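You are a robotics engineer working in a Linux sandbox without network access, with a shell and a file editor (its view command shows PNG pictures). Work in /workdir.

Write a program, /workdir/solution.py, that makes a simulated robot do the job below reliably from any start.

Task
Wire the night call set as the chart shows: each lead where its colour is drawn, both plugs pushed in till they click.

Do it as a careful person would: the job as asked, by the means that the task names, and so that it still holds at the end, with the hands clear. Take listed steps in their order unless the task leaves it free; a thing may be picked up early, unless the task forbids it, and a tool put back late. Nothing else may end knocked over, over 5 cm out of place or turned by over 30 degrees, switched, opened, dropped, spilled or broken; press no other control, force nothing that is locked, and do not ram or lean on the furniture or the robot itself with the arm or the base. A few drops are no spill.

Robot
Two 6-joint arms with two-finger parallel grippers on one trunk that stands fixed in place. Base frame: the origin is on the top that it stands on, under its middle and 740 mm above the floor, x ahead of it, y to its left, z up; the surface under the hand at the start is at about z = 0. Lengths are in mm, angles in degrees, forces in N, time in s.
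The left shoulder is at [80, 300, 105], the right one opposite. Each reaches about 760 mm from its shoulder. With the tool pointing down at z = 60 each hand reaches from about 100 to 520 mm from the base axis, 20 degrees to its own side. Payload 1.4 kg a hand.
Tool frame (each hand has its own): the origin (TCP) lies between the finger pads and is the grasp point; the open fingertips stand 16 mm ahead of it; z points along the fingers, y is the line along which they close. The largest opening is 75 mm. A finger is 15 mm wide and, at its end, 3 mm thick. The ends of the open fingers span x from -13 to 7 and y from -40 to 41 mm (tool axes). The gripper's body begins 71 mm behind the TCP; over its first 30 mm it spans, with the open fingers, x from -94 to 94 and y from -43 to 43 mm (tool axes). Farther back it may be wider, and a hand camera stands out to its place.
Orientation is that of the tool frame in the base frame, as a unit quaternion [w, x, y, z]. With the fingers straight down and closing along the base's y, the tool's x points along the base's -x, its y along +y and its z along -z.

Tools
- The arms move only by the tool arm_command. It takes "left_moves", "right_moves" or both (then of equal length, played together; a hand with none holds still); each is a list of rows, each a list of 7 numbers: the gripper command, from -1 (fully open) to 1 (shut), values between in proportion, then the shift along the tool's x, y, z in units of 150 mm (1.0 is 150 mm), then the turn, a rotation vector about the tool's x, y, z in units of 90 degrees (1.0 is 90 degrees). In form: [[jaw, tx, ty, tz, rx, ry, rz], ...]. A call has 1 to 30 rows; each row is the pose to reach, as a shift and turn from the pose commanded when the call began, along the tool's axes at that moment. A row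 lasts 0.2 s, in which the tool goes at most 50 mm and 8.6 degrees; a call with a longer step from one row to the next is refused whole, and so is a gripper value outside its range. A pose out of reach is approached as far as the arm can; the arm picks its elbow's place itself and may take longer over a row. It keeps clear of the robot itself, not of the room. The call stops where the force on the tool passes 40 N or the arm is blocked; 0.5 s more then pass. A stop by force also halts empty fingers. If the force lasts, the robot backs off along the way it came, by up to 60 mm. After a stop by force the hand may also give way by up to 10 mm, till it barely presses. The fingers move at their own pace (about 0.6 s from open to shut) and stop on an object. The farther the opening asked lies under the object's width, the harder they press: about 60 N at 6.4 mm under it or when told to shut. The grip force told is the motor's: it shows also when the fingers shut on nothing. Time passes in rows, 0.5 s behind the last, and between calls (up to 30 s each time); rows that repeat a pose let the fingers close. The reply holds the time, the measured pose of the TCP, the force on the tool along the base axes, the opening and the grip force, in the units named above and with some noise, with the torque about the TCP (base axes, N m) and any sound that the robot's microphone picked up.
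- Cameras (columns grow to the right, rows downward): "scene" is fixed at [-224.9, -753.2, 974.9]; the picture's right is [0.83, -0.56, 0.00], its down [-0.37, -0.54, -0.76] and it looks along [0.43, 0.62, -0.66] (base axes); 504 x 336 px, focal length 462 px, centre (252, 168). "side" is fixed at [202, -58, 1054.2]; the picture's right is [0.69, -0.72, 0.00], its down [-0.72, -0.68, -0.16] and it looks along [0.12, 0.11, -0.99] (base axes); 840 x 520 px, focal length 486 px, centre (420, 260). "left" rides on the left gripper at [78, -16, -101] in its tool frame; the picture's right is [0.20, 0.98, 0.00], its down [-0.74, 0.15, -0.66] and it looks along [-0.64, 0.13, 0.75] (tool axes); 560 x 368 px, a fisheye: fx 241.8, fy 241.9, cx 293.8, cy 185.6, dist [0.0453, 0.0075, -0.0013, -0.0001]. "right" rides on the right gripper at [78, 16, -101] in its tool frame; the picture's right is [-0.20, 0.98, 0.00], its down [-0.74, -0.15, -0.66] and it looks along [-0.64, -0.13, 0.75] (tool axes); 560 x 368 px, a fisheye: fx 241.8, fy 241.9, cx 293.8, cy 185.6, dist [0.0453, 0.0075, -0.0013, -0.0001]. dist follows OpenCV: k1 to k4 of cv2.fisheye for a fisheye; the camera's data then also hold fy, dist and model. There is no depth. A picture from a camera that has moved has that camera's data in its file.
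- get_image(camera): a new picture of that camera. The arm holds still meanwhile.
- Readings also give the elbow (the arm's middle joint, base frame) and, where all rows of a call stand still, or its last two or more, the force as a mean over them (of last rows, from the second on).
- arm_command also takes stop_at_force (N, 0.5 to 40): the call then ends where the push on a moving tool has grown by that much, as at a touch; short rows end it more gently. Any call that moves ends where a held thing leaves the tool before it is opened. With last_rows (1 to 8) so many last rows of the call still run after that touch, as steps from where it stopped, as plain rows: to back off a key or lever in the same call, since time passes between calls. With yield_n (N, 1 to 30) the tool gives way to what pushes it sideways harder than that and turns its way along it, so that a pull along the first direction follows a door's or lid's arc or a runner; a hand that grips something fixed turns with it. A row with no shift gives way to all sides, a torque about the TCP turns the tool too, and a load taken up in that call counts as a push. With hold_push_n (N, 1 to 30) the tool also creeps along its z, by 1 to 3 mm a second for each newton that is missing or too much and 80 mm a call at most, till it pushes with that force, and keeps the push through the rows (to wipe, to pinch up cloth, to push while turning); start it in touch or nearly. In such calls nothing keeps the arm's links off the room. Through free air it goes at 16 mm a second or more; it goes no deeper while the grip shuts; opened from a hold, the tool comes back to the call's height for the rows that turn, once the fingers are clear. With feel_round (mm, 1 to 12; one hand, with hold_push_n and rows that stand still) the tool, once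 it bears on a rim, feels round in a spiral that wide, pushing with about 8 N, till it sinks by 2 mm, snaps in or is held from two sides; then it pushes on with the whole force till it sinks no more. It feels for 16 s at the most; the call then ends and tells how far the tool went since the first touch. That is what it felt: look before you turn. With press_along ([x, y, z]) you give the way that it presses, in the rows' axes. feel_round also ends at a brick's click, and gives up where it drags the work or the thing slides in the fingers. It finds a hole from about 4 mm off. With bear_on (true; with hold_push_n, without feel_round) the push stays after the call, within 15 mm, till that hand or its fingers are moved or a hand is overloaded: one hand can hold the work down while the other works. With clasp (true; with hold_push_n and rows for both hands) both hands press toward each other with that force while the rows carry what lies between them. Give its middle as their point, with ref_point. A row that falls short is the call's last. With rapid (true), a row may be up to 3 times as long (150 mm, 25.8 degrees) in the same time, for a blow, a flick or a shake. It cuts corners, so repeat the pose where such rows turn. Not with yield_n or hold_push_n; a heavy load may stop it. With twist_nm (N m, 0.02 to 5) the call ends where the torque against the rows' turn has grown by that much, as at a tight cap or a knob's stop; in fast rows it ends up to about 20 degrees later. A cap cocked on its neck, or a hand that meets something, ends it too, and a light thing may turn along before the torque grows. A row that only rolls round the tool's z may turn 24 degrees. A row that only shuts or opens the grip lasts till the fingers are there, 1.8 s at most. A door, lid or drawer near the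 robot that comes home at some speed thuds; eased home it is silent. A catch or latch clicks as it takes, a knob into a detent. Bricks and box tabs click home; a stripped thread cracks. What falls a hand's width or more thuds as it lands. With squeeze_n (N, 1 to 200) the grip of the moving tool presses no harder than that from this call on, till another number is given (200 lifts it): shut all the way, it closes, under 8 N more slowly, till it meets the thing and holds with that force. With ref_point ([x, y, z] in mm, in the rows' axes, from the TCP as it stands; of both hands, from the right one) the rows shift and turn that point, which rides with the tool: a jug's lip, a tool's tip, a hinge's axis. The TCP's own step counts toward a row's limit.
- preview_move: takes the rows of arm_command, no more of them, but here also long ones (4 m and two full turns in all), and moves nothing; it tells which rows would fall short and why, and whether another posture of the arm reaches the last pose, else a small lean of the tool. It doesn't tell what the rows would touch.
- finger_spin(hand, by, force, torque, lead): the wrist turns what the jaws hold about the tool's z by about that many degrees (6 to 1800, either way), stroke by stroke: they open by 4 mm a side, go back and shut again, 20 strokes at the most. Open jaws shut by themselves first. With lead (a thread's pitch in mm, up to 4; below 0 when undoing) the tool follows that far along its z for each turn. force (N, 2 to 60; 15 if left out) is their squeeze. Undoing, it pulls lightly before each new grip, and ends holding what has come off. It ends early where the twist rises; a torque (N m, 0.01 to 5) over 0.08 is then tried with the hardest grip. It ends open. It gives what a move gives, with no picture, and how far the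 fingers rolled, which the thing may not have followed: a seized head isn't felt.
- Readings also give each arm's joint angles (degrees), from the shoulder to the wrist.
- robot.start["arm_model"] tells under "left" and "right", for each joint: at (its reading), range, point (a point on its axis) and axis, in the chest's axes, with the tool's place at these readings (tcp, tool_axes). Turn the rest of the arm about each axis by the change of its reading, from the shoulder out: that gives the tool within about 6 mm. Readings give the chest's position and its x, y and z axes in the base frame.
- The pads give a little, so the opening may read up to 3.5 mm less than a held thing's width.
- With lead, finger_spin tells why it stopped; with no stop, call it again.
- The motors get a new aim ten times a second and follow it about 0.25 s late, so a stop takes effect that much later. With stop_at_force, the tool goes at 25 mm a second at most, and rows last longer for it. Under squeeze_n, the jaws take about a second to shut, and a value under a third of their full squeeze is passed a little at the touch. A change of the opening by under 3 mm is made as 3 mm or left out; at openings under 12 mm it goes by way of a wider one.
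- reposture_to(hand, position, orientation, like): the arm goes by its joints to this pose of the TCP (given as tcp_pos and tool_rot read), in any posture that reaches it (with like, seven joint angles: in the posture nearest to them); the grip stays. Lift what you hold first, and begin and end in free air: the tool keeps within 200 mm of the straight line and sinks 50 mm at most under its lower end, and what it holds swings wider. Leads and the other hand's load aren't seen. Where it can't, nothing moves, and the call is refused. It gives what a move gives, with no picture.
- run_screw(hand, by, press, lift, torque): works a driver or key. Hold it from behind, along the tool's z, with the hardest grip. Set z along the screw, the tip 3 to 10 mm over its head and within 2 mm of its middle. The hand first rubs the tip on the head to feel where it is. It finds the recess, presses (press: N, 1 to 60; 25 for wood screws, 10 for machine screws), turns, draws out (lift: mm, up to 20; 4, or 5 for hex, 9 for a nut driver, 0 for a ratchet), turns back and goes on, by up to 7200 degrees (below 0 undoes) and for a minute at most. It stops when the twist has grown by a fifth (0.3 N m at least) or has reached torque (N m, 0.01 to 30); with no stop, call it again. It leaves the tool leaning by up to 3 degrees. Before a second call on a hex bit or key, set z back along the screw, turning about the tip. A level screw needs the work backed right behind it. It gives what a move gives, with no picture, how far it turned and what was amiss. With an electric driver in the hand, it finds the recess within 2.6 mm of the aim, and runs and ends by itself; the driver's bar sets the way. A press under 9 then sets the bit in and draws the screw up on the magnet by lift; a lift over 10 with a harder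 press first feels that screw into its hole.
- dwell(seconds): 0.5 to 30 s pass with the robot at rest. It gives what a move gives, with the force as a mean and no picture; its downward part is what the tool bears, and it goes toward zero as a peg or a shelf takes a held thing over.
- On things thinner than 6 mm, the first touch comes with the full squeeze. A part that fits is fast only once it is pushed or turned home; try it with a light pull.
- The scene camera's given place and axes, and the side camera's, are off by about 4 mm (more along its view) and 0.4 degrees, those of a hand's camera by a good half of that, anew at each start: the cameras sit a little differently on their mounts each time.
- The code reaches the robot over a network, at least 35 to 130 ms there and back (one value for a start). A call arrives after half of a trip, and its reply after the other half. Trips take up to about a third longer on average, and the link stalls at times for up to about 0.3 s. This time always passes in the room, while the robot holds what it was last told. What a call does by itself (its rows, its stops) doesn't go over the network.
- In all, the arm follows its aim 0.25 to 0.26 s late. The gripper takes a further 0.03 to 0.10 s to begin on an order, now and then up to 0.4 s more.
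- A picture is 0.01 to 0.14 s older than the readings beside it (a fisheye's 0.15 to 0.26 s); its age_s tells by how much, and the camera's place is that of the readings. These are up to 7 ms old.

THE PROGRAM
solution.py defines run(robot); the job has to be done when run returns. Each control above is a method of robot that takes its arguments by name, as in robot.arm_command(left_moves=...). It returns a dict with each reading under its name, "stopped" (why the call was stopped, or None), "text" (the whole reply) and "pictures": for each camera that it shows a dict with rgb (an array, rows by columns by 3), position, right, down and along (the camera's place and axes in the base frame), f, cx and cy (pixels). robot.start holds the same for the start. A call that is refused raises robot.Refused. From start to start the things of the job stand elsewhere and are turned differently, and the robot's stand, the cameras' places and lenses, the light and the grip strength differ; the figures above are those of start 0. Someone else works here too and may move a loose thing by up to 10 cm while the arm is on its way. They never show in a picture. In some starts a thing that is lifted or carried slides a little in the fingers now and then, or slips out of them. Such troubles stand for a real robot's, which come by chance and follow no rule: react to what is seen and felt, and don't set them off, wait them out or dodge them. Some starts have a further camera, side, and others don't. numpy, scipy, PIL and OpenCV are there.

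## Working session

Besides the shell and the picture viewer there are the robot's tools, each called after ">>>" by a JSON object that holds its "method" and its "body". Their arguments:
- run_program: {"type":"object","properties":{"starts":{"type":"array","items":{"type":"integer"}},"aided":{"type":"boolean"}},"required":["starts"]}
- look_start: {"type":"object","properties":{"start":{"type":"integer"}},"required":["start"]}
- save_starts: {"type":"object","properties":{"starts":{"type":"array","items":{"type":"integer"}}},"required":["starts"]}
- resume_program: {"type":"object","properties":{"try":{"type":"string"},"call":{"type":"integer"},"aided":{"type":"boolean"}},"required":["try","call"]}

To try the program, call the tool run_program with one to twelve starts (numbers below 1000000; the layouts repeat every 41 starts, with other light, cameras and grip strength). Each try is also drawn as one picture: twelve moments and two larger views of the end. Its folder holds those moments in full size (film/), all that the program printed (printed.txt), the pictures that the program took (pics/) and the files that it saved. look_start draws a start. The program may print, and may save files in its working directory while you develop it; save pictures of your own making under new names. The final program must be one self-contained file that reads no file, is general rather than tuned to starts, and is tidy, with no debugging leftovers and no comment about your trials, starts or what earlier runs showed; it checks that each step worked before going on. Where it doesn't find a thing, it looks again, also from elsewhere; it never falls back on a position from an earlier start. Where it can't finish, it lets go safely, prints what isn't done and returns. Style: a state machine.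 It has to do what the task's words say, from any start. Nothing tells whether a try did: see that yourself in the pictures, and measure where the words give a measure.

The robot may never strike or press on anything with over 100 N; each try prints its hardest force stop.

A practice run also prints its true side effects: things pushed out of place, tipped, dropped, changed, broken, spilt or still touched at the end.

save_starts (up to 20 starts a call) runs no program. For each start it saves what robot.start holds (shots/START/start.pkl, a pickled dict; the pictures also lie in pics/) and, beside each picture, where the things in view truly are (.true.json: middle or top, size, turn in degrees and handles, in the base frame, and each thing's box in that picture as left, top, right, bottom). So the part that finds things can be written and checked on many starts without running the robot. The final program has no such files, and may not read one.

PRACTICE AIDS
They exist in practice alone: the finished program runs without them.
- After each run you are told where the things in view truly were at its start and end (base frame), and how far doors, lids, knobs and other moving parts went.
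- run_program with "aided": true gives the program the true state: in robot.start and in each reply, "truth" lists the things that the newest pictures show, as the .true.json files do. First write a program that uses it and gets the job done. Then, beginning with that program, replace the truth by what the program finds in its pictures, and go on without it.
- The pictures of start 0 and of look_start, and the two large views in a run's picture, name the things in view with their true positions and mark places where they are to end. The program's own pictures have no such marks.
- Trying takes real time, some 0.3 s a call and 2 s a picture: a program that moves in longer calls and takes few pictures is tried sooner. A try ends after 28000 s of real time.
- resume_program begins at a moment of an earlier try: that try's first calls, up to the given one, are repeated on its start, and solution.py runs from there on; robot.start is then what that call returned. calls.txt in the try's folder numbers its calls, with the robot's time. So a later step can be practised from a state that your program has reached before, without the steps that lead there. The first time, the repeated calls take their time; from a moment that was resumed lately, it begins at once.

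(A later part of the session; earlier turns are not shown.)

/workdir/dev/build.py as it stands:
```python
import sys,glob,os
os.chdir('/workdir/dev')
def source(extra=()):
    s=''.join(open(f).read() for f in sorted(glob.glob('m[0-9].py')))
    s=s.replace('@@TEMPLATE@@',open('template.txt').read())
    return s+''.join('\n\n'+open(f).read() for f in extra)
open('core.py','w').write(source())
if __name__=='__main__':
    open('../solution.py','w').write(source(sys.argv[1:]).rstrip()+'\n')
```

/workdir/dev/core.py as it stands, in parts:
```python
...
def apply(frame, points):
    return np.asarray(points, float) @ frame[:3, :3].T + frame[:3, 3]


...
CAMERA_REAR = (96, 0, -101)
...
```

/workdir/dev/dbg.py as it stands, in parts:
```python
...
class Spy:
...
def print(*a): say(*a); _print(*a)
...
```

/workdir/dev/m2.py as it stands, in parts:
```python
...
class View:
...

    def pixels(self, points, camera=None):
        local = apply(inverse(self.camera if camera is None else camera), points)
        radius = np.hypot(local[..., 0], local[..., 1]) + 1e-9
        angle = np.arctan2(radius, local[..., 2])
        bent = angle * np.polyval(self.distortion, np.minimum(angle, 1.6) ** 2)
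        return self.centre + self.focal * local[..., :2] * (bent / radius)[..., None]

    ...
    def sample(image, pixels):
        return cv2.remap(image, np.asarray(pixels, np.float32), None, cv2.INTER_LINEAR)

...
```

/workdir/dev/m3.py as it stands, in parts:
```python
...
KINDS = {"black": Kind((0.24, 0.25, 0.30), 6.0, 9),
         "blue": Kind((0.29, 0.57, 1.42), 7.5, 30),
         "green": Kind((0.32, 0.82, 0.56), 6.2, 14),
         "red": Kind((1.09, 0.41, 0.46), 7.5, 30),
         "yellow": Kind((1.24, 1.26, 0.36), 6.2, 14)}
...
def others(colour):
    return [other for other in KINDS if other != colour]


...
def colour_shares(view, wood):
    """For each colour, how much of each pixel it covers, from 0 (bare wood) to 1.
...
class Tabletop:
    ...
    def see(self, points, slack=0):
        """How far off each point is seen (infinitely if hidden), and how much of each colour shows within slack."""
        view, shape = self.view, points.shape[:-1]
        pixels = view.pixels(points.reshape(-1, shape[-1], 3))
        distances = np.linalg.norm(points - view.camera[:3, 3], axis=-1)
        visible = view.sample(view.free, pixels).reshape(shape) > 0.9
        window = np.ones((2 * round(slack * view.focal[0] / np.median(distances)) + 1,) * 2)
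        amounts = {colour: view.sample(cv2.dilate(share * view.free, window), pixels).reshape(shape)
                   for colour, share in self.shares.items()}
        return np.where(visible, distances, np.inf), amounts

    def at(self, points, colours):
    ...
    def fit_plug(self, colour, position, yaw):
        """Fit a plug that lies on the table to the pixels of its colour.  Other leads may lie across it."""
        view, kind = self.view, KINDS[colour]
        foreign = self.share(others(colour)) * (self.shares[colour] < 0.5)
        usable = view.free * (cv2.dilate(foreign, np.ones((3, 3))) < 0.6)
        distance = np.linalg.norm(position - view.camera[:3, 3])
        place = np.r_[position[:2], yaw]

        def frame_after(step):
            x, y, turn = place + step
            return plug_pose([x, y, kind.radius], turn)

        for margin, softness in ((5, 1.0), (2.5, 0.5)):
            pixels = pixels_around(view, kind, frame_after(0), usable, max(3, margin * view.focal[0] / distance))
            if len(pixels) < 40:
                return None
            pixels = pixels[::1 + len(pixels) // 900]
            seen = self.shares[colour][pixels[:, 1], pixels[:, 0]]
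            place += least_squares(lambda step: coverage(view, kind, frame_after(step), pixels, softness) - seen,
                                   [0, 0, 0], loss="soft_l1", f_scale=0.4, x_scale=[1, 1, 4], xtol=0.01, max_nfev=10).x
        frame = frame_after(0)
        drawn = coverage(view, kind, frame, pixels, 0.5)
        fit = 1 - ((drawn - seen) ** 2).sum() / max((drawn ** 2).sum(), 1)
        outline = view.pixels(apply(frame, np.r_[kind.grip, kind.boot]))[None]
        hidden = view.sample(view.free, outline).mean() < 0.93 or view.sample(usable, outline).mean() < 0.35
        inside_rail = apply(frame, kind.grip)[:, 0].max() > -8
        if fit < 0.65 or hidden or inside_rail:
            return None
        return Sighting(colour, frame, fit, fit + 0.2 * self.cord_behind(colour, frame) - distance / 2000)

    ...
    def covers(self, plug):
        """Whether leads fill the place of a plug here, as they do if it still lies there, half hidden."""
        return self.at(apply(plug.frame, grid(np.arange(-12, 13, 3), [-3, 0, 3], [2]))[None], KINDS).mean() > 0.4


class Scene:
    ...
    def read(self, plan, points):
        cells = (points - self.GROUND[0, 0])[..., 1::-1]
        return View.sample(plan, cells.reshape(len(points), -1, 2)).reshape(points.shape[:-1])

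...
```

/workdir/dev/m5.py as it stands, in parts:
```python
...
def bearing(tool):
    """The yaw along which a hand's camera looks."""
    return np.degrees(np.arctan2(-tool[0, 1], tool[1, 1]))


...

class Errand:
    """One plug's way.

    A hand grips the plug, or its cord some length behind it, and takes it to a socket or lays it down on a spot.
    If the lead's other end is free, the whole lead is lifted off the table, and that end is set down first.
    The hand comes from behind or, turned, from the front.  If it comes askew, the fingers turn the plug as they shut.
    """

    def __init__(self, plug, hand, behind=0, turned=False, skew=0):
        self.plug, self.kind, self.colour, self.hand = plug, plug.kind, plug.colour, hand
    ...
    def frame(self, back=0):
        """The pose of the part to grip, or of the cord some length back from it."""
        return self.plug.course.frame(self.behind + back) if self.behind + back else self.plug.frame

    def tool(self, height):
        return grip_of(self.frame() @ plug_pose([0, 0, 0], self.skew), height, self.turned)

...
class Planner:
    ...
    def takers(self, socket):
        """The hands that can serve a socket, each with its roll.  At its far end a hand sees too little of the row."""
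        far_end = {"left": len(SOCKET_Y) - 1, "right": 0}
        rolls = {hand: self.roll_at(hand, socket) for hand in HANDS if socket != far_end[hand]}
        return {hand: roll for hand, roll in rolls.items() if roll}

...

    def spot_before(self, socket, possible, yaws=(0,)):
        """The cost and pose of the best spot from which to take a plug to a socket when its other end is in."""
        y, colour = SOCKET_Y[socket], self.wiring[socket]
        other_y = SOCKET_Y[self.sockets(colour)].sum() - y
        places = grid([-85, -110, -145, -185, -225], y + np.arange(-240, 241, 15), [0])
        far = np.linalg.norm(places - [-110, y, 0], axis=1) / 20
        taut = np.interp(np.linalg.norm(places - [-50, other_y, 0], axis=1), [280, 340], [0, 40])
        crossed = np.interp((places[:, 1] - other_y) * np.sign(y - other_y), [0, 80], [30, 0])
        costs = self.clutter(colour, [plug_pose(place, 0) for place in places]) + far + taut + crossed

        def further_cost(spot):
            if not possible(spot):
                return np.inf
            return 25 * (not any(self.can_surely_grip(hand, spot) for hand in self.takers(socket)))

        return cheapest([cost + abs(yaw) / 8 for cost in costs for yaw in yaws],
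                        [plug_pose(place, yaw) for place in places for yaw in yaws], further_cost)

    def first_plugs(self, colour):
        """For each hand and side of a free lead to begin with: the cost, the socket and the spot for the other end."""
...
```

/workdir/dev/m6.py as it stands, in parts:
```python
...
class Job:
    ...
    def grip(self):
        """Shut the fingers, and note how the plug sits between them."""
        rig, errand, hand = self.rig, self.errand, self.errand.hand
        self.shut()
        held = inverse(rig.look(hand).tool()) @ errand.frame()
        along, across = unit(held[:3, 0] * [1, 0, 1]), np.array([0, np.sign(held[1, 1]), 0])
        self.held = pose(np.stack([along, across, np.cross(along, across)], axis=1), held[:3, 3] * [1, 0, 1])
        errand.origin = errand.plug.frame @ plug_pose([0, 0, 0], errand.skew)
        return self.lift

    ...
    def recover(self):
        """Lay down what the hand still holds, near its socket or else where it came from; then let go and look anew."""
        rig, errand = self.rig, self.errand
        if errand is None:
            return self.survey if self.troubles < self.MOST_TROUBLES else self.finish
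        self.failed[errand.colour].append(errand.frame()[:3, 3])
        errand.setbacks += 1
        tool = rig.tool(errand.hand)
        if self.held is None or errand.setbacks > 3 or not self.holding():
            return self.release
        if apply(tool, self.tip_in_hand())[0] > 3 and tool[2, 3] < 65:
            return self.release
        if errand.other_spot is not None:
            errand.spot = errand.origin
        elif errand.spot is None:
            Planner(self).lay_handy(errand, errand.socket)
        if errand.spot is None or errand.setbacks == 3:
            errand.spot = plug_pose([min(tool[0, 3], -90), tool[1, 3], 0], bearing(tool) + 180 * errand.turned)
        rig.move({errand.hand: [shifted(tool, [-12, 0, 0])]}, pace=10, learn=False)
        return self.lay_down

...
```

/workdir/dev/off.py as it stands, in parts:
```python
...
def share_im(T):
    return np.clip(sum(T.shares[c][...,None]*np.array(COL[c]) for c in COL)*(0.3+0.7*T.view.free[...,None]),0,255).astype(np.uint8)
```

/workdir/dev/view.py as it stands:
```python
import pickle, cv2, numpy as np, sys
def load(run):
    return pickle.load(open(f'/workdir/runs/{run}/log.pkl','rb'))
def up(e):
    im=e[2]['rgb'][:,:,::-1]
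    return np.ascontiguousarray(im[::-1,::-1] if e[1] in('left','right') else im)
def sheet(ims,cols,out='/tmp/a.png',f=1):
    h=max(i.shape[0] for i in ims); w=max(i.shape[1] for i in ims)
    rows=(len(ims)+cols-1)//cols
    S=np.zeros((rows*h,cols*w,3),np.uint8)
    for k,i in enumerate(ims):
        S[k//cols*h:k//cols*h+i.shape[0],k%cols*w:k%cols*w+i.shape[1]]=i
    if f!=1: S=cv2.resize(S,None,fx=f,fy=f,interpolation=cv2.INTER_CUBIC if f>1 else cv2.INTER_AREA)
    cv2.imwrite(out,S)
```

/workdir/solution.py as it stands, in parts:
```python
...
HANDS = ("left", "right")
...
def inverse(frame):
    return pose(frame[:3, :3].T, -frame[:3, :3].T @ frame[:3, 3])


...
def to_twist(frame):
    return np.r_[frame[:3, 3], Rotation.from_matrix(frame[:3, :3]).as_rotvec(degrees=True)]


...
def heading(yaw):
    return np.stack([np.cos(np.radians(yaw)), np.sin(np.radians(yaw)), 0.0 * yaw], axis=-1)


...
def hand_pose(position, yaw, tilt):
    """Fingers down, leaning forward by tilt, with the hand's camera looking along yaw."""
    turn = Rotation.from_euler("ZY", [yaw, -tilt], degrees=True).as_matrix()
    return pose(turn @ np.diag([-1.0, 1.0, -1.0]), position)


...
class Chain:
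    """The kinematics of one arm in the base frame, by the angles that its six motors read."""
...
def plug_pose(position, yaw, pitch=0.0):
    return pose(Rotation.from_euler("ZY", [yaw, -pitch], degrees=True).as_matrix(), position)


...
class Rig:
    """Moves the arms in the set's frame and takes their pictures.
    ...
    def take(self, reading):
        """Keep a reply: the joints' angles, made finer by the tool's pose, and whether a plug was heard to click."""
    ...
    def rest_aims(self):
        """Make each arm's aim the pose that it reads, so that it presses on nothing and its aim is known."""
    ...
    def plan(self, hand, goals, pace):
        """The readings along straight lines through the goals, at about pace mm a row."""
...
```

```bash
cd /workdir/runs/034_start4100; ls pics | grep png | awk -F_ '$1>=235 && $1<=345' | tr '\n' ' '; python3 - <<'E'
import sys,glob,cv2,numpy as np
sys.path.insert(0,'/workdir/dev')
from view import sheet
fs=[f for f in sorted(glob.glob('pics/*.png')) if 225<=int(f[5:8])<=325]
print(fs)
E
```

```text
236_left.png 237_right.png 239_left.png 240_right.png 243_left.png 247_left.png 249_left.png 265_left.png 268_left.png 271_left.png 273_left.png 284_left.png 285_right.png 287_left.png 288_right.png 292_left.png 294_right.png 296_left.png 297_right.png 299_left.png 300_right.png 302_left.png 304_left.png 309_left.png 311_left.png ['pics/226_left.png', 'pics/227_right.png', 'pics/230_left.png', 'pics/231_right.png', 'pics/233_left.png', 'pics/234_right.png', 'pics/236_left.png', 'pics/237_right.png', 'pics/239_left.png', 'pics/240_right.png', 'pics/243_left.png', 'pics/247_left.png', 'pics/249_left.png', 'pics/265_left.png', 'pics/268_left.png', 'pics/271_left.png', 'pics/273_left.png', 'pics/284_left.png', 'pics/285_right.png',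 'pics/287_left.png', 'pics/288_right.png', 'pics/292_left.png', 'pics/294_right.png', 'pics/296_left.png', 'pics/297_right.png', 'pics/299_left.png', 'pics/300_right.png', 'pics/302_left.png', 'pics/304_left.png', 'pics/309_left.png', 'pics/311_left.png']
```

```bash
cd /workdir/dev; grep -n "\.rgb\|\.shares\|\.share(\|takers\|first_plugs\|GROUND\|functools" m?.py | cut -c1-170
```

```text
m0.py:5:import functools
m2.py:21:        self.rgb = np.asarray(picture["rgb"]).astype(np.float32)
m2.py:22:        self.gray = self.rgb.mean(axis=2)
m3.py:47:    return np.median(view.rgb[::4, ::4][table], axis=0)
m3.py:68:    relative = cv2.GaussianBlur(view.rgb, (0, 0), 0.6) / wood.astype(np.float32)
m3.py:140:        self.shares = colour_shares(view, self.wood)
m3.py:143:        return np.max([self.shares[colour] for colour in colours], axis=0)
m3.py:153:                   for colour, share in self.shares.items()}
m3.py:158:        return self.view.sample(self.share(colours) * self.view.free, self.view.pixels(points))
m3.py:169:        foreign = self.share(others(colour)) * (self.shares[colour] < 0.5)
m3.py:183:            seen = self.shares[colour][pixels[:, 1], pixels[:, 0]]
m3.py:205:            covered = ((self.shares[colour] > 0.5) & table).astype(np.uint8)
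m3.py:221:    GROUND = grid(np.arange(-420, 0), np.arange(-690, 690), [2.5]).reshape(420, 1380, 3)
m3.py:225:        self.nearest = np.full(self.GROUND.shape[:2], np.inf)
m3.py:230:        distances, amounts = tabletop.see(self.GROUND)
m3.py:240:        cells = (points - self.GROUND[0, 0])[..., 1::-1]
m3.py:277:                seen = np.median(View.sample(tabletop.view.rgb, tabletop.view.pixels(points))[0], axis=0)
m3.py:321:    unlike = cv2.GaussianBlur(np.linalg.norm(view.rgb - colour, axis=2).astype(np.float32), (0, 0), 0.5)
m3.py:332:    seen = view.sample(view.rgb, view.pixels(rear_end[None], view.mount))[0]
m3.py:361:    picture = cv2.blur(view.sample(view.rgb * view.free[..., None], pixels), (1, 7))
m5.py:136:        self.first_plugs = functools.lru_cache(None)(self.first_plugs)
m5.py:137:        self.takers = functools.lru_cache(None)(self.takers)
m5.py:217:    def takers(self, socket):
m5.py:255:            return 25 * (not any(self.can_surely_grip(hand, spot) for hand in self.takers(socket)))
m5.py:260:    def first_plugs(self, colour):
m5.py:264:            for hand in self.takers(socket):
m5.py:265:                cost, spot = self.spot_before(other, functools.partial(self.can_set_down, hand))
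m5.py:290:            return 25 * (not any(self.can_surely_grip(hand, spots[end]) for hand, end in self.first_plugs(colour)))
m5.py:300:        cost, errand.spot = self.spot_before(socket, functools.partial(self.can_lay, errand), yaws)
m5.py:320:            beginning = self.first_plugs(colour).get((hand, self.side(errand.plug)))
m5.py:324:        if errand.socket is None or hand not in self.takers(errand.socket):
m5.py:326:        errand.roll = self.takers(errand.socket)[hand]
m5.py:361:        colour, rolls = self.wiring[socket], self.takers(socket)
```

```bash
cd /workdir/runs/034_start4100; sed -n 225,330p calls.txt | awk '{printf "%s:%s:%s ", $1,$2,substr($4,1,3)}'; echo; cat pics/265_left.json | head -30 | tr -d '\n '; python3 - <<'E'
import sys,glob,cv2,numpy as np
sys.path.insert(0,'/workdir/dev')
from view import sheet
calls=[l.split() for l in open('calls.txt')]
gi=[int(c[0]) for c in calls if c[3]=='get_image']
fs=[f for f in sorted(glob.glob('pics/*.png'),key=lambda f:int(f[5:].split('_')[0])) if not f.startswith('pics/000')]
print(len(gi),len(fs))
ims=[]
for n,f in zip(gi,fs):
    if 250<=n<=316:
        im=np.ascontiguousarray(cv2.imread(f)[::-1,::-1]); cv2.putText(im,'#%d %s'%(n,f[5:]),(4,16),0,.5,(255,255,255),1); ims.append(im)
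sheet(ims,4,f=0.8)
E
```

```text
225:332.8:arm 226:338.6:arm 227:340.2:arm 228:342.4:arm 229:343.7:arm 230:343.9:get 231:345.6:arm 232:347.7:arm 233:347.9:get 234:349.8:arm 235:352.2:arm 236:352.4:get 237:354.9:arm 238:355.1:get 239:356.6:arm 240:358.4:arm 241:359.6:arm 242:360.8:arm 243:361.9:arm 244:363.3:arm 245:364.8:arm 246:366.3:arm 247:369.3:arm 248:369.6:get 249:370.0:get 250:372.8:arm 251:375.9:get 252:405.9:get 253:438.3:arm 254:468.3:get 255:468.8:get 256:472.8:arm 257:473.0:get 258:473.4:get 259:476.1:arm 260:476.3:get 261:476.9:get 262:486.9:arm 263:487.1:get 264:490.9:arm 265:491.1:get 266:493.1:arm 267:494.5:arm 268:496.2:arm 269:496.4:get 270:497.9:arm 271:498.1:get 272:499.6:arm 273:501.6:arm 274:504.0:arm 275:505.8:arm 276:506.8:rep 277:507.7:rep 278:509.1:arm 279:511.4:arm 280:513.0:arm 281:514.4:arm 282:515.3:rep 283:516.2:rep 284:517.1:rep 285:518.0:rep 286:519.0:arm 287:519.9:rep 288:520.9:rep 289:522.4:arm 290:524.0:arm 291:525.3:arm 292:526.3:rep 293:527.2:rep 294:528.1:rep 295:529.1:rep 296:530.0:arm 297:530.9:rep 298:531.9:rep 299:533.5:arm 300:534.8:arm 301:535.8:rep 302:536.7:rep 303:537.7:rep 304:538.7:rep 305:540.0:arm 306:541.6:arm 307:544.8:arm 308:545.0:get 309:545.5:get 310:548.3:arm 311:548.5:get 312:549.0:get 313:552.0:arm 314:552.3:get 315:552.7:get 316:557.2:arm 317:557.4:get 318:557.8:get 319:560.6:arm 320:560.9:get 321:561.5:get 322:569.3:arm 323:569.5:get 324:571.6:arm 325:572.9:arm 326:574.6:arm 327:574.9:get 328:576.4:arm 329:576.7:get 330:578.3:arm 
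{"position":[299.3,315.9,141.6],"right":[-0.2129,0.6823,-0.6995],"down":[0.2555,0.7297,0.6341],"along":[0.943,-0.0437,-0.3297],"f":241.8,"cx":293.8,"cy":185.6,"fy":241.9,"dist":[0.0453,0.0075,-0.0013,-0.0001],"model":"fisheye","age_s":0.21}269 269
```

View /tmp/a.png

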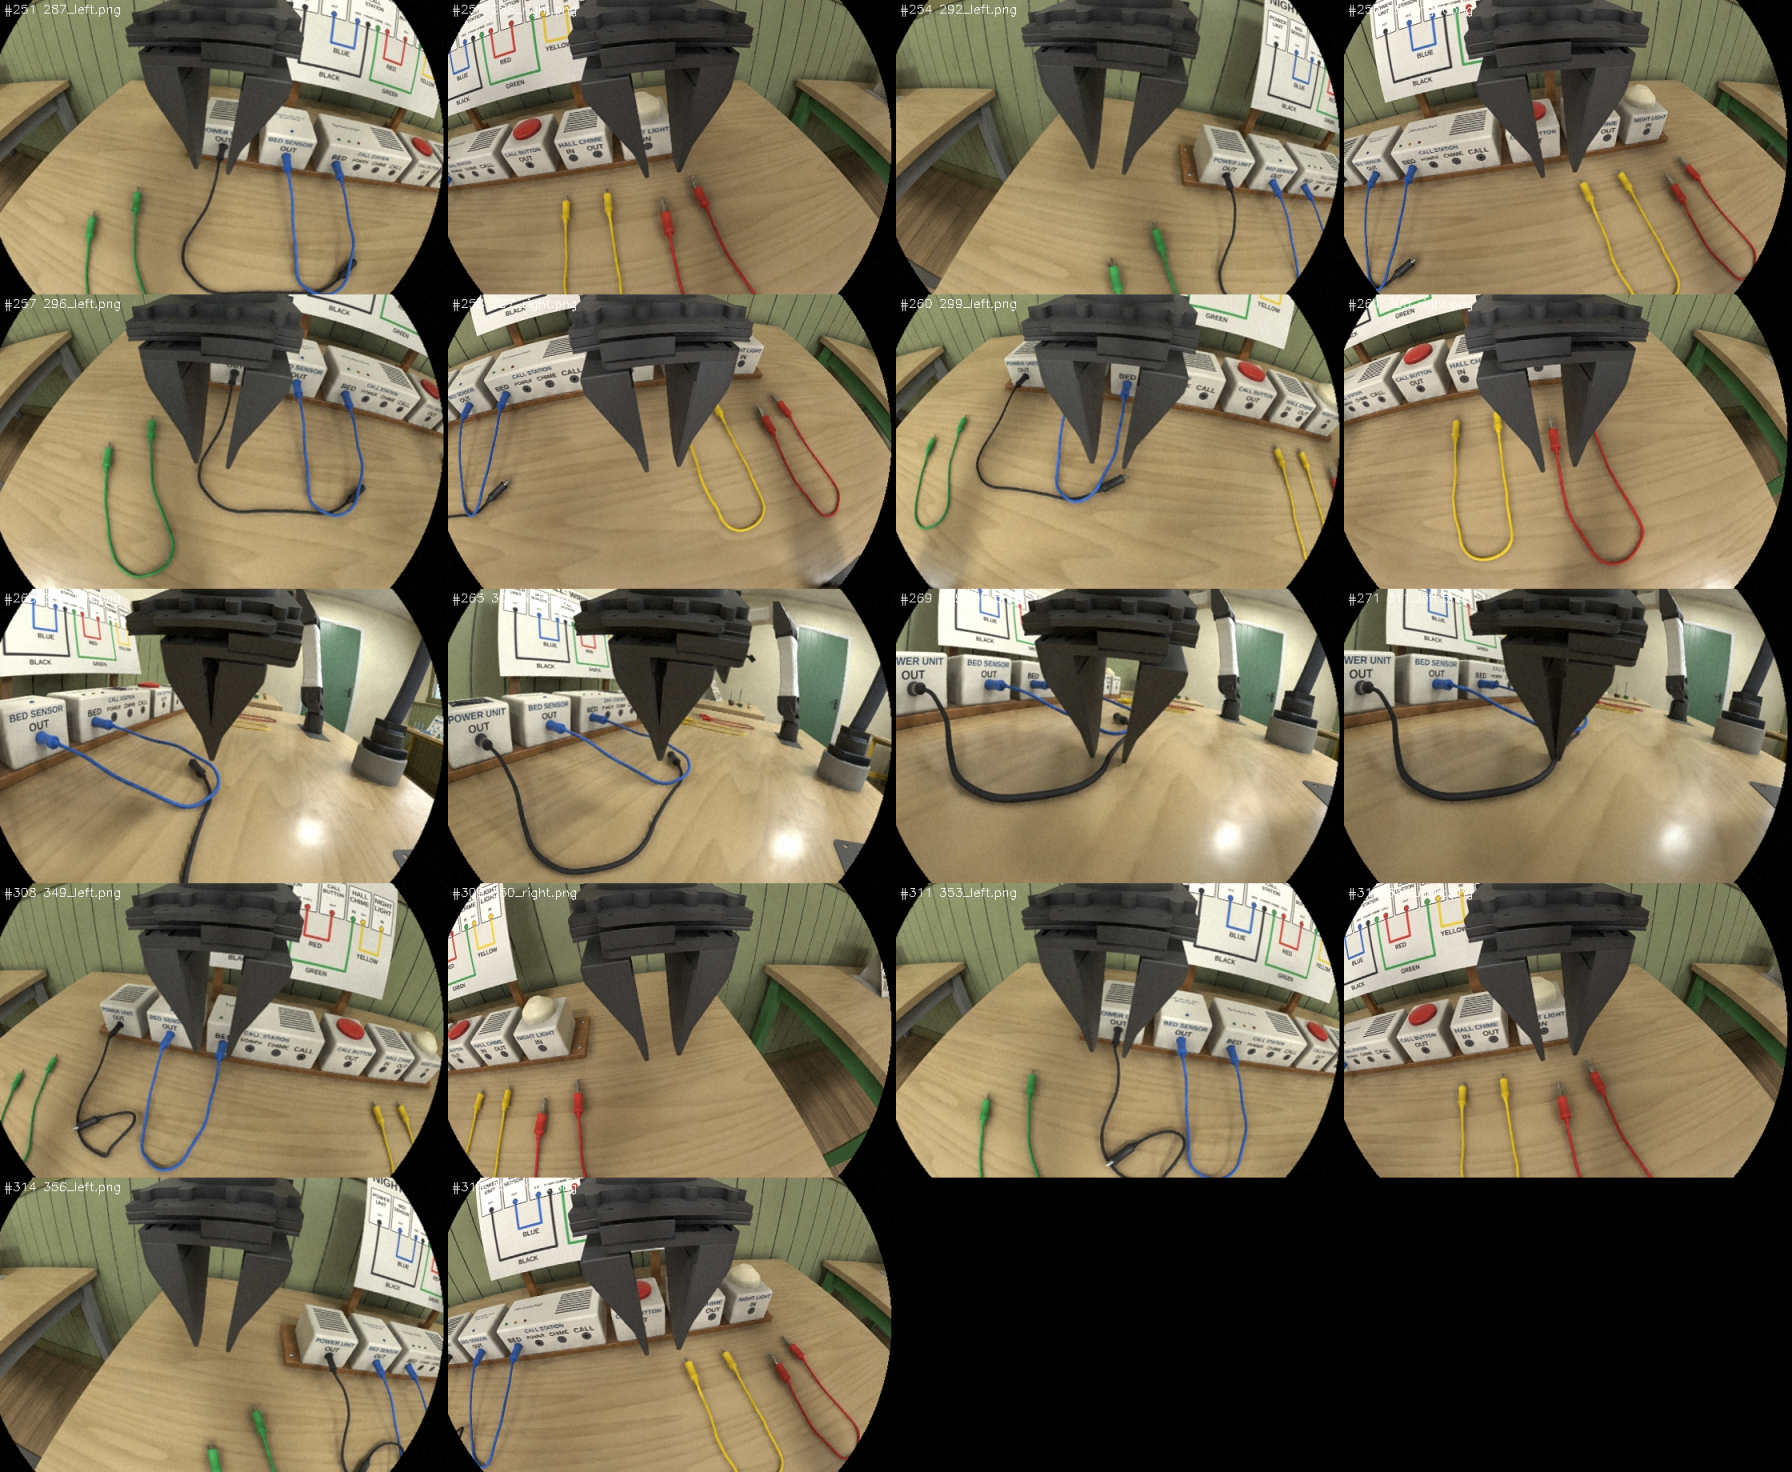

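```bash
cd /workdir/dev; python3 - <<'E'
def sub(a,b,n=1):
    global s
    assert s.count(a)==n,(a,s.count(a))
    s=s.replace(a,b)
s=open('m2.py').read()
sub('''        self.rgb = np.asarray(picture["rgb"]).astype(np.float32)
''','''        self.photo = np.asarray(picture["rgb"])
''')
sub('''    def pixels(self, points, camera=None):
''','''    @property
    def rgb(self):
        return self.photo.astype(np.float32)

    def pixels(self, points, camera=None):
''')
open('m2.py','w').write(s)

s=open('m3.py').read()
sub('''        self.shares = colour_shares(view, self.wood)

    def share(self, colours):
        return np.max([self.shares[colour] for colour in colours], axis=0)
''','''        self.levels = {colour: cv2.convertScaleAbs(share, alpha=255)
                       for colour, share in colour_shares(view, self.wood).items()}

    def share(self, *colours):
        """How much of each pixel a lead of these colours covers."""
        return np.max([self.levels[colour] for colour in colours], axis=0) / np.float32(255)
''')
sub('''        amounts = {colour: view.sample(cv2.dilate(share * view.free, window), pixels).reshape(shape)
                   for colour, share in self.shares.items()}
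        return np.where(visible, distances, np.inf), amounts
''','''        amounts = {colour: view.sample(cv2.dilate(self.share(colour) * view.free, window), pixels).reshape(shape)
                   for colour in KINDS}
        return np.where(visible, distances, np.inf).astype(np.float32), amounts
''')
sub("self.share(colours) * self.view.free","self.share(*colours) * self.view.free")
sub('''        view, kind = self.view, KINDS[colour]
        foreign = self.share(others(colour)) * (self.shares[colour] < 0.5)
''','''        view, kind, own = self.view, KINDS[colour], self.share(colour)
        foreign = self.share(*others(colour)) * (own < 0.5)
''')
sub("seen = self.shares[colour][pixels","seen = own[pixels")
sub("((self.shares[colour] > 0.5) & table)","((self.share(colour) > 0.5) & table)")
sub("[2.5]).reshape(420, 1380, 3)","[2.5]).reshape(420, 1380, 3).astype(np.float32)")
sub("np.full(self.GROUND.shape[:2], np.inf)","np.full(self.GROUND.shape[:2], np.inf, np.float32)")
sub('''        distances, amounts = tabletop.see(self.GROUND)
        for colour, amount in amounts.items():
            lead = np.clip(2.5 * amount - 0.75, 0, 1)
            self.plan[colour] = np.where(distances < self.nearest, lead, self.plan[colour])
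        self.nearest = np.minimum(self.nearest, distances)
''','''        for strip in (slice(row, row + 60) for row in range(0, len(self.GROUND), 60)):
            distances, amounts = tabletop.see(self.GROUND[strip])
            nearer = distances < self.nearest[strip]
            np.copyto(self.nearest[strip], distances, where=nearer)
            for colour, amount in amounts.items():
                np.copyto(self.plan[colour][strip], np.clip(2.5 * amount - 0.75, 0, 1), where=nearer)
''')
open('m3.py','w').write(s)

s=open('m5.py').read()
sub('''        self.first_plugs = functools.lru_cache(None)(self.first_plugs)
        self.takers = functools.lru_cache(None)(self.takers)
''','''        self.answers = {}
''')
sub('''class Errand:
''','''def remembered(method):
    """Has a method keep its answer to each question in its object's answers."""
    @functools.wraps(method)
    def answer(self, question):
        if (method, question) not in self.answers:
            self.answers[method, question] = method(self, question)
        return self.answers[method, question]
    return answer


class Errand:
''')
sub("    def takers(self","    @remembered\n    def takers(self")
sub("    def first_plugs(self","    @remembered\n    def first_plugs(self")
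open('m5.py','w').write(s)
s=open('off.py').read()
sub("T.shares[c]","T.share(c)")
open('off.py','w').write(s)
E
python3 build.py; python3 -c "
import pickle,numpy as np; r=pickle.load(open('/tmp/rp/032_start94/4','rb'))[2]; p=list(r['pictures'].values())[0]['rgb']; print(type(p),p.dtype, np.__version__, (np.ones(3,np.uint8)/np.float32(255)).dtype)"; python3 mem.py 032_start94 ../solution.py
```

```text
<class 'numpy.ndarray'> uint8 2.3.5 float32
imported {'VmHWM': 116, 'RssAnon': 48, 'RssFile': 47}
1 {'VmHWM': 138, 'RssAnon': 81, 'RssFile': 56} worst 0.0000 cpu 2
81 {'VmHWM': 206, 'RssAnon': 140, 'RssFile': 59} worst 0.1620 cpu 21
161 {'VmHWM': 206, 'RssAnon': 140, 'RssFile': 59} worst 0.1620 cpu 29
241 {'VmHWM': 212, 'RssAnon': 142, 'RssFile': 59} worst 0.1961 cpu 46
321 {'VmHWM': 212, 'RssAnon': 142, 'RssFile': 59} worst 0.1961 cpu 59
401 {'VmHWM': 213, 'RssAnon': 142, 'RssFile': 59} worst 0.1961 cpu 78
481 {'VmHWM': 213, 'RssAnon': 131, 'RssFile': 59} worst 0.1961 cpu 87
561 {'VmHWM': 213, 'RssAnon': 143, 'RssFile': 59} worst 0.1961 cpu 96
641 {'VmHWM': 213, 'RssAnon': 142, 'RssFile': 59} worst 0.1961 cpu 105
721 {'VmHWM': 213, 'RssAnon': 143, 'RssFile': 59} worst 0.1961 cpu 109
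All five leads are wired as the chart shows.
733 {'VmHWM': 213, 'RssAnon': 111, 'RssFile': 59} worst 0.1961 cpu 111
```

```bash
cd /workdir/dev; cp ../solution.py /tmp/new.py; python3 replay.py 032_start94 800 old/v35/solution.py /tmp/new.py; grep -l preview_move *.py; cat > probe.py <<'E'
import pickle
def run(robot):
    print(robot.start['text'])
    start = pickle.load(open('/tmp/rp/032_start94/0','rb'))[2] if 'arm_model' not in robot.start else robot.start
    print('model from', 'arm_model' in robot.start)
    hand='left'; ch=Chain(start,hand); sh=ch.points[0]
    def quat(T): x,y,z,w=Rotation.from_matrix(T[:3,:3]).as_quat(); return [float(v) for v in (w,x,y,z)]
    out=[]
    for hand in HANDS:
      ch=Chain(start,hand); sh=ch.points[0]; sg=1 if hand=='left' else -1
      for swing in ((0,-30,-60,-85,30,60,85) if hand=='left' else (0,60)):
        T0=hand_pose(np.r_[(sh+330*heading(swing))[:2],190],swing,34)
        r=robot.reposture_to(hand=hand,position=[float(v) for v in T0[:3,3]],orientation=quat(T0))
        for z in (20,60,100,120,140,170,220,300):
            row=[]
            for off in (0,-30,30):
                radii=np.arange(300,150,-5)
                rows=[[1.0,*map(float,to_twist(inverse(T0)@hand_pose(np.r_[(sh+rad*heading(swing))[:2],z],swing+off,34))/Rig.ROW_UNITS)] for rad in radii]
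                t=robot.preview_move(**{hand+'_moves':rows})['text']
                out.append((hand,swing,z,off,t))
      T0=hand_pose(np.r_[(sh+330*heading(30*sg))[:2],190],30*sg,34)
      robot.reposture_to(hand=hand,position=[float(v) for v in T0[:3,3]],orientation=quat(T0))
    pickle.dump(out,open('probe.pkl','wb'))
    for o in out[:4]: print(o)
E
python3 build.py probe.py
```

```text
old/v35/solution.py 733 calls, skips 0 ['All five leads are wired as the chart shows.']
/tmp/new.py 733 calls, skips 0 ['All five leads are wired as the chart shows.']
largest difference 0.010427629491251388
e10.py
```

>>> {"method": "resume_program", "body": {"try": "034_start4100", "call": 281}}

```text
start 4100: the program ran to its end; ended at 537 s after 227 calls; force stops 2, the hardest at 50 N; side effects: none; picture: runs/035_start4100/film.png
truly, at the start (base frame, mm): black lead middle [285.0, -25.0, 2.0]; black plug middle [380.0, 11.0, 6.0], turned -68.0 degrees; black plug middle [406.0, -52.0, 6.0], turned -68.0 degrees; blue lead middle [197.0, -76.0, 3.0]; blue plug middle [325.0, -81.0, 8.0], turned -108.0 degrees; blue plug middle [304.0, -146.0, 8.0], turned -108.0 degrees; red lead middle [243.0, 119.0, 3.0]; red plug middle [348.0, 191.0, 8.0], turned -71.0 degrees; red plug middle [370.0, 126.0, 8.0], turned -71.0 degrees; green lead middle [196.0, 273.0, 2.0]; green plug middle [303.0, 326.0, 6.0], turned -80.0 degrees; green plug middle [315.0, 259.0, 6.0], turned -80.0 degrees; yellow lead middle [287.0, -212.0, 2.0]; yellow plug middle [401.0, -171.0, 6.0], turned -87.0 degrees; yellow plug middle [404.0, -239.0, 6.0], turned -87.0 degrees
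truly, at the end (base frame, mm): black lead middle [339.0, 375.0, 27.0]; black plug middle [459.0, 314.0, 41.0], turned -91.0 degrees; black plug middle [343.0, 437.0, 9.0], turned -15.0 degrees; blue lead middle [349.0, 160.0, 24.0]; blue plug middle [470.0, 210.0, 42.0], turned -90.0 degrees; blue plug middle [469.0, 118.0, 42.0], turned -90.0 degrees; red lead middle [255.0, -359.0, 3.0]; red plug middle [362.0, -320.0, 8.0], turned -93.0 degrees; red plug middle [391.0, -378.0, 8.0], turned -86.0 degrees; green lead middle [231.0, 396.0, 2.0]; green plug middle [300.0, 476.0, 6.0], turned -68.0 degrees; green plug middle [363.0, 422.0, 6.0], turned -69.0 degrees; yellow lead middle [287.0, -212.0, 2.0]; yellow plug middle [401.0, -171.0, 6.0], turned -87.0 degrees; yellow plug middle [404.0, -239.0, 6.0], turned -87.0 degrees
clock: 514.4
left_tcp_pos: [238.1, 203.9, 28.7]
left_tool_rot: [0.25, 0.399, 0.872, -0.137]
left_ft_force: [2.3, -2.6, 1.2]
left_ft_torque: [0.04, -0.09, 0.1]
left_grip_width: 0.5
left_grasp_force: 59.8
left_joint angles: [18.9, -32.1, 0.0, 152.3, 31.6, 72.0, -25.7]
left_elbow: [-54.0, 338.8, 329.2]
left hand out of reach, approached as far as the arm can: row 3 (row 3: the arm would meet the robot's body; short by 15.0 mm and 0.0 degrees)
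right_tcp_pos: [326.7, -449.7, 165.5]
right_tool_rot: [0.073, 0.004, 0.997, -0.003]
right_ft_force: [-1.0, 0.4, -0.3]
right_ft_torque: [0.0, -0.04, 0.03]
right_grip_width: 20.0
right_grasp_force: 0.1
right_joint angles: [-27.5, 9.6, 0.0, 84.0, 78.8, 86.4, -26.9]
right_elbow: [117.1, -329.8, 364.9]
left joints allow a turn about the tool's z of: [100.0, 0.0]
chest position: [-0.1, 0.1, 105.1]
chest axes: [[1.0, 0.0, 0.0], [0.0, 1.0, 0.0], [0.0, 0.0, 1.0]]
model from True
('left', 0, 20, 0, "left hand would fall short: row 22, 23, 24, 25, 26, 27, 28, 29, 30 (row 22: the arm would meet the robot's body; short by 9.0 mm and 0.0 degrees; no clear posture reaches the last pose from here; it does with the tool turned by [18.0, 21.0, 12.0] degrees about the base axes)")
('left', 0, 20, -30, "left hand would fall short: row 27, 28, 29, 30 (row 27: the arm would meet the robot's body; short by 7.0 mm and 0.0 degrees; no clear posture reaches the last pose from here; it does with the tool turned by [-2.0, 14.0, -6.0] degrees about the base axes)")
('left', 0, 20, 30, "left hand would fall short: row 30 (row 30: the arm would meet the robot's body; short by 8.0 mm and 0.0 degrees; no clear posture reaches the last pose from here; it does with the tool turned by [-8.0, 13.0, 0.0] degrees about the base axes)")
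('left', 0, 60, 0, "left hand would fall short: row 19, 20, 21, 22, 23, 24, 25, 26, 27, 28, 29, 30 (row 19: the arm would meet the robot's body; short by 5.0 mm and 0.0 degrees; no clear posture reaches the last pose from here; it does with the tool turned by [18.0, 21.0, 12.0] degrees about the base axes)")
```

```bash
cd /workdir/dev; python3 build.py; cat > /tmp/q4.py <<'E'
import sys,re,pickle
sys.path.insert(0,'/workdir/dev')
from off import *
out=pickle.load(open('/workdir/runs/035_start4100/probe.pkl','rb'))
radii=np.arange(300,150,-5); import collections; T=collections.defaultdict(list)
for hand,swing,z,off,t in out:
    m=re.search(r'short: row (\d+).*?\(row \d+: ([^;]*)',t)
    real=(radii[int(m[1])-1],'b' if 'body' in m[2] else 'j') if m else (150,' ')
    sh=np.array([80,300 if hand=='left' else -300,105]); mine=150
    for rad in radii:
        rear=apply(hand_pose(np.r_[(sh+rad*heading(swing))[:2],z],swing+off,34),CAMERA_REAR); a,b,_=rear-sh
        if rear[2]<150 and (np.hypot(a/80,b/145)<1 or a<-25 or np.hypot(*rear[:2])<75): mine=rad; break
    T[hand,swing,off].append('%d%s/%d'%(*real,mine))
print('z: 20,60,100,120,140,170,220,300')
for k,v in T.items(): print(k,' '.join(v))
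E
python3 /tmp/q4.py
```

```text
z: 20,60,100,120,140,170,220,300
('left', 0, 0) 195b/215 210b/215 195b/215 175b/150 150 /150 150 /150 150 /150 170j/150
('left', 0, -30) 170b/185 180b/185 155b/185 150 /150 150 /150 150 /150 150 /150 245j/150
('left', 0, 30) 155b/185 150 /185 150 /185 150 /150 150 /150 150 /150 150 /150 240j/150
('left', -30, 0) 200b/220 210b/220 195b/220 175b/150 150 /150 150 /150 150 /150 170j/150
('left', -30, -30) 155b/165 180b/165 155b/165 150 /150 150 /150 150 /150 150 /150 240j/150
('left', -30, 30) 190b/215 150 /215 150 /215 150 /150 150 /150 150 /150 150 /150 245j/150
('left', -60, 0) 245b/250 210b/250 195b/250 175b/150 150 /150 150 /150 150 /150 170j/150
('left', -60, -30) 150 /155 180b/155 155b/155 150 /150 150 /150 150 /150 150 /150 240j/150
('left', -60, 30) 190b/245 150 /245 150 /245 150 /150 150 /150 150 /150 150 /150 245j/150
('left', -85, 0) 250b/275 245b/275 150 /275 150 /150 150 /150 165j/150 210j/150 300j/150
('left', -85, -30) 150 /180 150 /180 150 /180 150 /150 155j/150 175j/150 230j/150 300j/150
('left', -85, 30) 270b/300 270b/300 240b/300 195b/150 170j/150 195j/150 245j/150 300j/150
('left', 30, 0) 200b/220 210b/220 195b/220 175b/150 150 /150 150 /150 150 /150 170j/150
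('left', 30, -30) 205b/215 180b/215 155b/215 150 /150 150 /150 150 /150 150 /150 245j/150
('left', 30, 30) 150 /165 150 /165 150 /165 150 /150 150 /150 150 /150 150 /150 240j/150
('left', 60, 0) 200b/250 210b/250 195b/250 175b/150 150 /150 150 /150 150 /150 170j/150
('left', 60, -30) 230b/245 180b/245 155b/245 150 /150 150 /150 150 /150 150 /150 245j/150
('left', 60, 30) 150 /155 150 /155 150 /155 150 /150 150 /150 150 /150 150 /150 240j/150
('left', 85, 0) 180b/275 150 /275 150 /275 150 /150 150 /150 160j/150 205j/150 300j/150
('left', 85, -30) 270b/300 275b/300 240b/300 215b/150 170j/150 190j/150 245j/150 300j/150
('left', 85, 30) 160b/180 150 /180 150 /180 150 /150 150 /150 170j/150 225j/150 300j/150
('right', 0, 0) 195b/215 210b/215 195b/215 175b/150 150 /150 150 /150 150 /150 170j/150
('right', 0, -30) 160b/185 150 /185 150 /185 150 /150 150 /150 150 /150 150 /150 245j/150
('right', 0, 30) 170b/185 180b/185 155b/185 150 /150 150 /150 150 /150 150 /150 240j/150
('right', 60, 0) 245b/250 210b/250 195b/250 175b/150 150 /150 150 /150 150 /150 170j/150
('right', 60, -30) 190b/245 150 /245 150 /245 150 /150 150 /150 150 /150 150 /150 245j/150
('right', 60, 30) 150 /155 180b/155 150 /155 150 /150 150 /150 150 /150 150 /150 240j/150
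```

```bash
cd /workdir/dev; tail -4 ../solution.py; mkdir -p old/v36 && cp m?.py old/v36/; grep -n "origin" m?.py; python3 - <<'E'
def sub(a,b,n=1):
    global s
    assert s.count(a)==n,(a,s.count(a))
    s=s.replace(a,b)
s=open('m5.py').read()
sub('''    def spot_before(self, socket, possible, yaws=(0,)):
        """The cost and pose of the best spot from which to take a plug to a socket when its other end is in."""
''','''    def spot_before(self, socket, possible, yaws=(0,), behind=0):
        """The cost and pose of the best spot from which to take a plug to a socket when its other end is in.

        A hand that holds the cord some length behind the plug has that much less of it to get there.
        """
''')
sub("np.interp(np.linalg.norm(places - [-50, other_y, 0], axis=1), [280, 340], [0, 40])",
    "np.interp(np.linalg.norm(places - [-50, other_y, 0], axis=1) + behind, [280, 330, 350], [0, 33, 300])")
sub("functools.partial(self.can_lay, errand), yaws)","functools.partial(self.can_lay, errand), yaws, errand.behind)")
open('m5.py','w').write(s)
s=open('m6.py').read()
sub("errand.origin = errand.plug.frame @ plug_pose([0, 0, 0], errand.skew)","errand.origin = errand.frame() @ plug_pose([errand.behind, 0, 0], errand.skew)")
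sub('''            errand.spot = plug_pose([min(tool[0, 3], -90), tool[1, 3], 0], bearing(tool) + 180 * errand.turned)
''','''            yaw = bearing(tool) + 180 * errand.turned
            x, y, _ = tool[:3, 3] + errand.behind * heading(yaw)
            errand.spot = plug_pose([min(x, -90), y, 0], yaw)
''')
open('m6.py','w').write(s)
E
grep -n -A12 "def lay_down" m6.py; grep -h "behind [1-9]" /workdir/runs/02[4-9]_*/trace.txt /workdir/runs/03*/trace.txt | cut -d: -f2- | cut -c1-120
```

```text
def run(robot):
    Job(robot).run()
m0.py:15:# the set's frame: its origin is on the table under the middle of the row of sockets, x points into the sockets,
m3.py:6:    A plug's frame has its origin in the middle of the grip and its x along the pin.
m4.py:116:                origin = inverse(self.chains[hand].tool_at(self.aim[hand]))
m4.py:117:                steps = [to_twist(origin @ self.chains[hand].tool_at(angles)) / self.ROW_UNITS for angles in part]
m5.py:104:        self.socket = self.roll = self.spot = self.other_spot = self.origin = None
m6.py:237:        errand.origin = errand.plug.frame @ plug_pose([0, 0, 0], errand.skew)
m6.py:286:        spot, errand.spot, ahead = errand.spot, errand.origin, 0.7 * errand.behind
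m6.py:426:            errand.spot = errand.origin
282:    def lay_down(self):
283-        """Put the plug on its spot.  One that hangs by its cord is trailed into line on the way."""
284-        rig, errand, hand = self.rig, self.errand, self.errand.hand
285-        self.laid[errand.colour].append(errand.spot[:3, 3])
286-        spot, errand.spot, ahead = errand.spot, errand.origin, 0.7 * errand.behind
287-        goal, points = errand.laying(spot, 2), [rig.tool(hand)[:3, 3], above(spot, 100, ahead - errand.behind - 45)]
288-        trailing = [shifted(goal, ahead * spot[:3, 0] + [0, 0, 15]), shifted(goal, [0, 0, 10])]
289-        rig.haul(hand, rig.through_air(hand, points, bearing(goal)) + trailing)
290-        rig.move({hand: [goal]}, pace=4, learn=False)
291-        return self.release
292-
293-    def release(self):
294-        """Let go and back off."""
 left blue(-170,-66,5) behind 34 turned 0 skew 0 way 0 -> (-90,199,0) other (-90,131,0)
 right black(-55,-30,82) behind 58 turned 0 skew 0 way 0 -> (-90,-86,0) other (-90,-154,0)
 right black(-62,-32,102) behind 90 turned 0 skew 0 way 0 -> (-90,-34,0) other (-90,34,0)
 left black(-105,580,-153) behind 34 turned 1 skew 0 way 5 -> (-200,206,-110) other (-90,364,0)
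 left black(-105,579,-154) behind 34 turned 1 skew 0 way 4 -> (-200,206,-110) other (-90,364,0)
 right green(-78,-24,-89) behind 74 turned 1 skew 0 way 0 -> (-200,-439,-110) other (-90,-281,0)
 left green(-87,-23,-87) behind 42 turned 0 skew 0 way 0 -> (-120,-259,0) other (-120,-191,0)
 right green(-116,-194,-10) behind 34 turned 0 skew 0 way 0 -> (-90,-296,0) other (-90,-364,0)
 right red(-97,173,20) behind 98 turned 0 skew 0 way 0 -> (-93,-438,-6) other (-86,-371,-6)
 left red(-100,196,-1) behind 34 turned 0 skew 0 way 0 -> (-134,615,24) other (-105,554,24)
 right red(-13,-107,-3) behind 146 turned 0 skew 0 way 0 -> (-85,-195,0) other 
 left green(-125,-126,-44) behind 98 turned 0 skew 0 way 0 -> (-80,477,17) other (-99,542,17)
 left green(-125,-128,-44) behind 146 turned 0 skew 0 way 0 -> (-80,477,17) other (-99,542,17)
 right blue(-46,214,4) behind 114 turned 0 skew 0 way 0 -> (-110,210,0) other 
 right yellow(-118,41,-88) behind 90 turned 1 skew 0 way 0 -> (-200,-439,-110) other (-90,-281,0)
 right yellow(-118,41,-88) behind 90 turned 1 skew 0 way 0 -> (-200,-439,-110) other (-90,-281,0)
 right yellow(-120,80,-93) behind 58 turned 1 skew 0 way 0 -> (-200,-439,-110) other (-90,-281,0)
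 right yellow(-115,23,-83) behind 114 turned 1 skew 0 way 0 -> (-200,-439,-110) other (-90,-281,0)
 right yellow(-115,24,-83) behind 114 turned 1 skew 0 way 0 -> (-200,-439,-110) other (-90,-281,0)
 left yellow(-115,23,-83) behind 130 turned 0 skew 0 way 0 -> (-120,-191,0) other (-120,-259,0)
 right yellow(-117,73,-100) behind 74 turned 1 skew 0 way 0 -> (-200,-439,-110) other (-90,-281,0)
 right yellow(-136,15,-114) behind 138 turned 1 skew 0 way 0 -> (-200,-439,-110) other (-90,-281,0)
 right yellow(-136,15,-114) behind 138 turned 1 skew 0 way 0 -> (-200,-439,-110) other (-90,-281,0)
 right yellow(-104,11,-66) behind 138 turned 1 skew 0 way 0 -> (-200,-191,110) other (-90,-349,0)
```

```bash
cd /workdir/dev; python3 - <<'E'
def sub(a,b,n=1):
    global s
    assert s.count(a)==n,(a,s.count(a))
    s=s.replace(a,b)
s=open('m6.py').read()
sub('''            yaw = bearing(tool) + 180 * errand.turned
            x, y, _ = tool[:3, 3] + errand.behind * heading(yaw)
            errand.spot = plug_pose([min(x, -90), y, 0], yaw)
''','''            below = plug_pose([min(tool[0, 3], -90), tool[1, 3], 0], bearing(tool) + 180 * errand.turned)
            errand.spot = below @ plug_pose([errand.behind, 0, 0], 0)
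''')
sub('"""Put the plug on its spot.  One that hangs by its cord is trailed into line on the way."""',
    '"""Put the plug on its spot.  While all goes well, one that hangs by its cord is trailed into line."""')
sub("spot, errand.spot, ahead = errand.spot, errand.origin, 0.7 * errand.behind",
    "spot, errand.spot, ahead = errand.spot, errand.origin, 0 if errand.setbacks else 0.7 * errand.behind")
open('m6.py','w').write(s)
E
python3 build.py; awk 'length>120 {print FILENAME": "FNR}' ../solution.py; diff old/v36/m6.py m6.py; diff old/v36/m5.py m5.py
cat > r4100.py <<'E'
_trace1 = trace
def trace(job, spy):
    _trace1(job, spy)
    job.wiring = ('black','blue','blue','black','green','red','red','green','yellow','yellow'); job.filled = {0, 1, 2}
ROUNDS = 5
E
python3 build.py dbg.py r4100.py; sed -n 244,249p /workdir/runs/034_start4100/calls.txt; ls /workdir/runs/035_start4100/pics
```

```text
237c237
<         errand.origin = errand.plug.frame @ plug_pose([0, 0, 0], errand.skew)
---
>         errand.origin = errand.frame() @ plug_pose([errand.behind, 0, 0], errand.skew)
283c283
<         """Put the plug on its spot.  One that hangs by its cord is trailed into line on the way."""
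---
>         """Put the plug on its spot.  While all goes well, one that hangs by its cord is trailed into line."""
286c286
<         spot, errand.spot, ahead = errand.spot, errand.origin, 0.7 * errand.behind
---
>         spot, errand.spot, ahead = errand.spot, errand.origin, 0 if errand.setbacks else 0.7 * errand.behind
430c430,431
<             errand.spot = plug_pose([min(tool[0, 3], -90), tool[1, 3], 0], bearing(tool) + 180 * errand.turned)
---
>             below = plug_pose([min(tool[0, 3], -90), tool[1, 3], 0], bearing(tool) + 180 * errand.turned)
>             errand.spot = below @ plug_pose([errand.behind, 0, 0], 0)
252,253c252,256
<     def spot_before(self, socket, possible, yaws=(0,)):
<         """The cost and pose of the best spot from which to take a plug to a socket when its other end is in."""
---
>     def spot_before(self, socket, possible, yaws=(0,), behind=0):
>         """The cost and pose of the best spot from which to take a plug to a socket when its other end is in.
> 
>         A hand that holds the cord some length behind the plug has that much less of it to get there.
>         """
258c261
<         taut = np.interp(np.linalg.norm(places - [-50, other_y, 0], axis=1), [280, 340], [0, 40])
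---
>         taut = np.interp(np.linalg.norm(places - [-50, other_y, 0], axis=1) + behind, [280, 330, 350], [0, 33, 300])
311c314
<         cost, errand.spot = self.spot_before(socket, functools.partial(self.can_lay, errand), yaws)
---
>         cost, errand.spot = self.spot_before(socket, functools.partial(self.can_lay, errand), yaws, errand.behind)
244 363.3 s arm_command
245 364.8 s arm_command
246 366.3 s arm_command
247 369.3 s arm_command
248 369.6 s get_image
249 370.0 s get_imagels: cannot access '/workdir/runs/035_start4100/pics': No such file or directory
```

>>> {"method": "save_starts", "body": {"starts": [4100]}}

```text
shots/4100: start.pkl, pics/000_scene.true.json, pics/000_right.true.json, pics/000_left.true.json, pics/000_side.true.json
```

```bash
cd /workdir/dev; cat > r4100.py <<'E'
_init0 = Spy.__init__
def _init(s, robot):
    _init0(s, robot); s.start = pickle.load(open('/workdir/shots/4100/start.pkl', 'rb')); s.log = [('start', {}, s.start, {})]
Spy.__init__ = _init
_trace1 = trace
def trace(job, spy):
    _trace1(job, spy); rig = job.rig
    job.wiring = ('black','blue','blue','black','green','red','red','green','yellow','yellow'); job.filled = {0, 1, 2}
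    def once():
        del rig.rest_aims; rig.take(spy.robot.start); rig.rest_aims()
    rig.rest_aims = once
ROUNDS = 5
E
python3 build.py dbg.py r4100.py; tail -3 ../solution.py; ls /workdir/shots/4100
```

```text
        del rig.rest_aims; rig.take(spy.robot.start); rig.rest_aims()
    rig.rest_aims = once
ROUNDS = 5
pics
start.pkl
```

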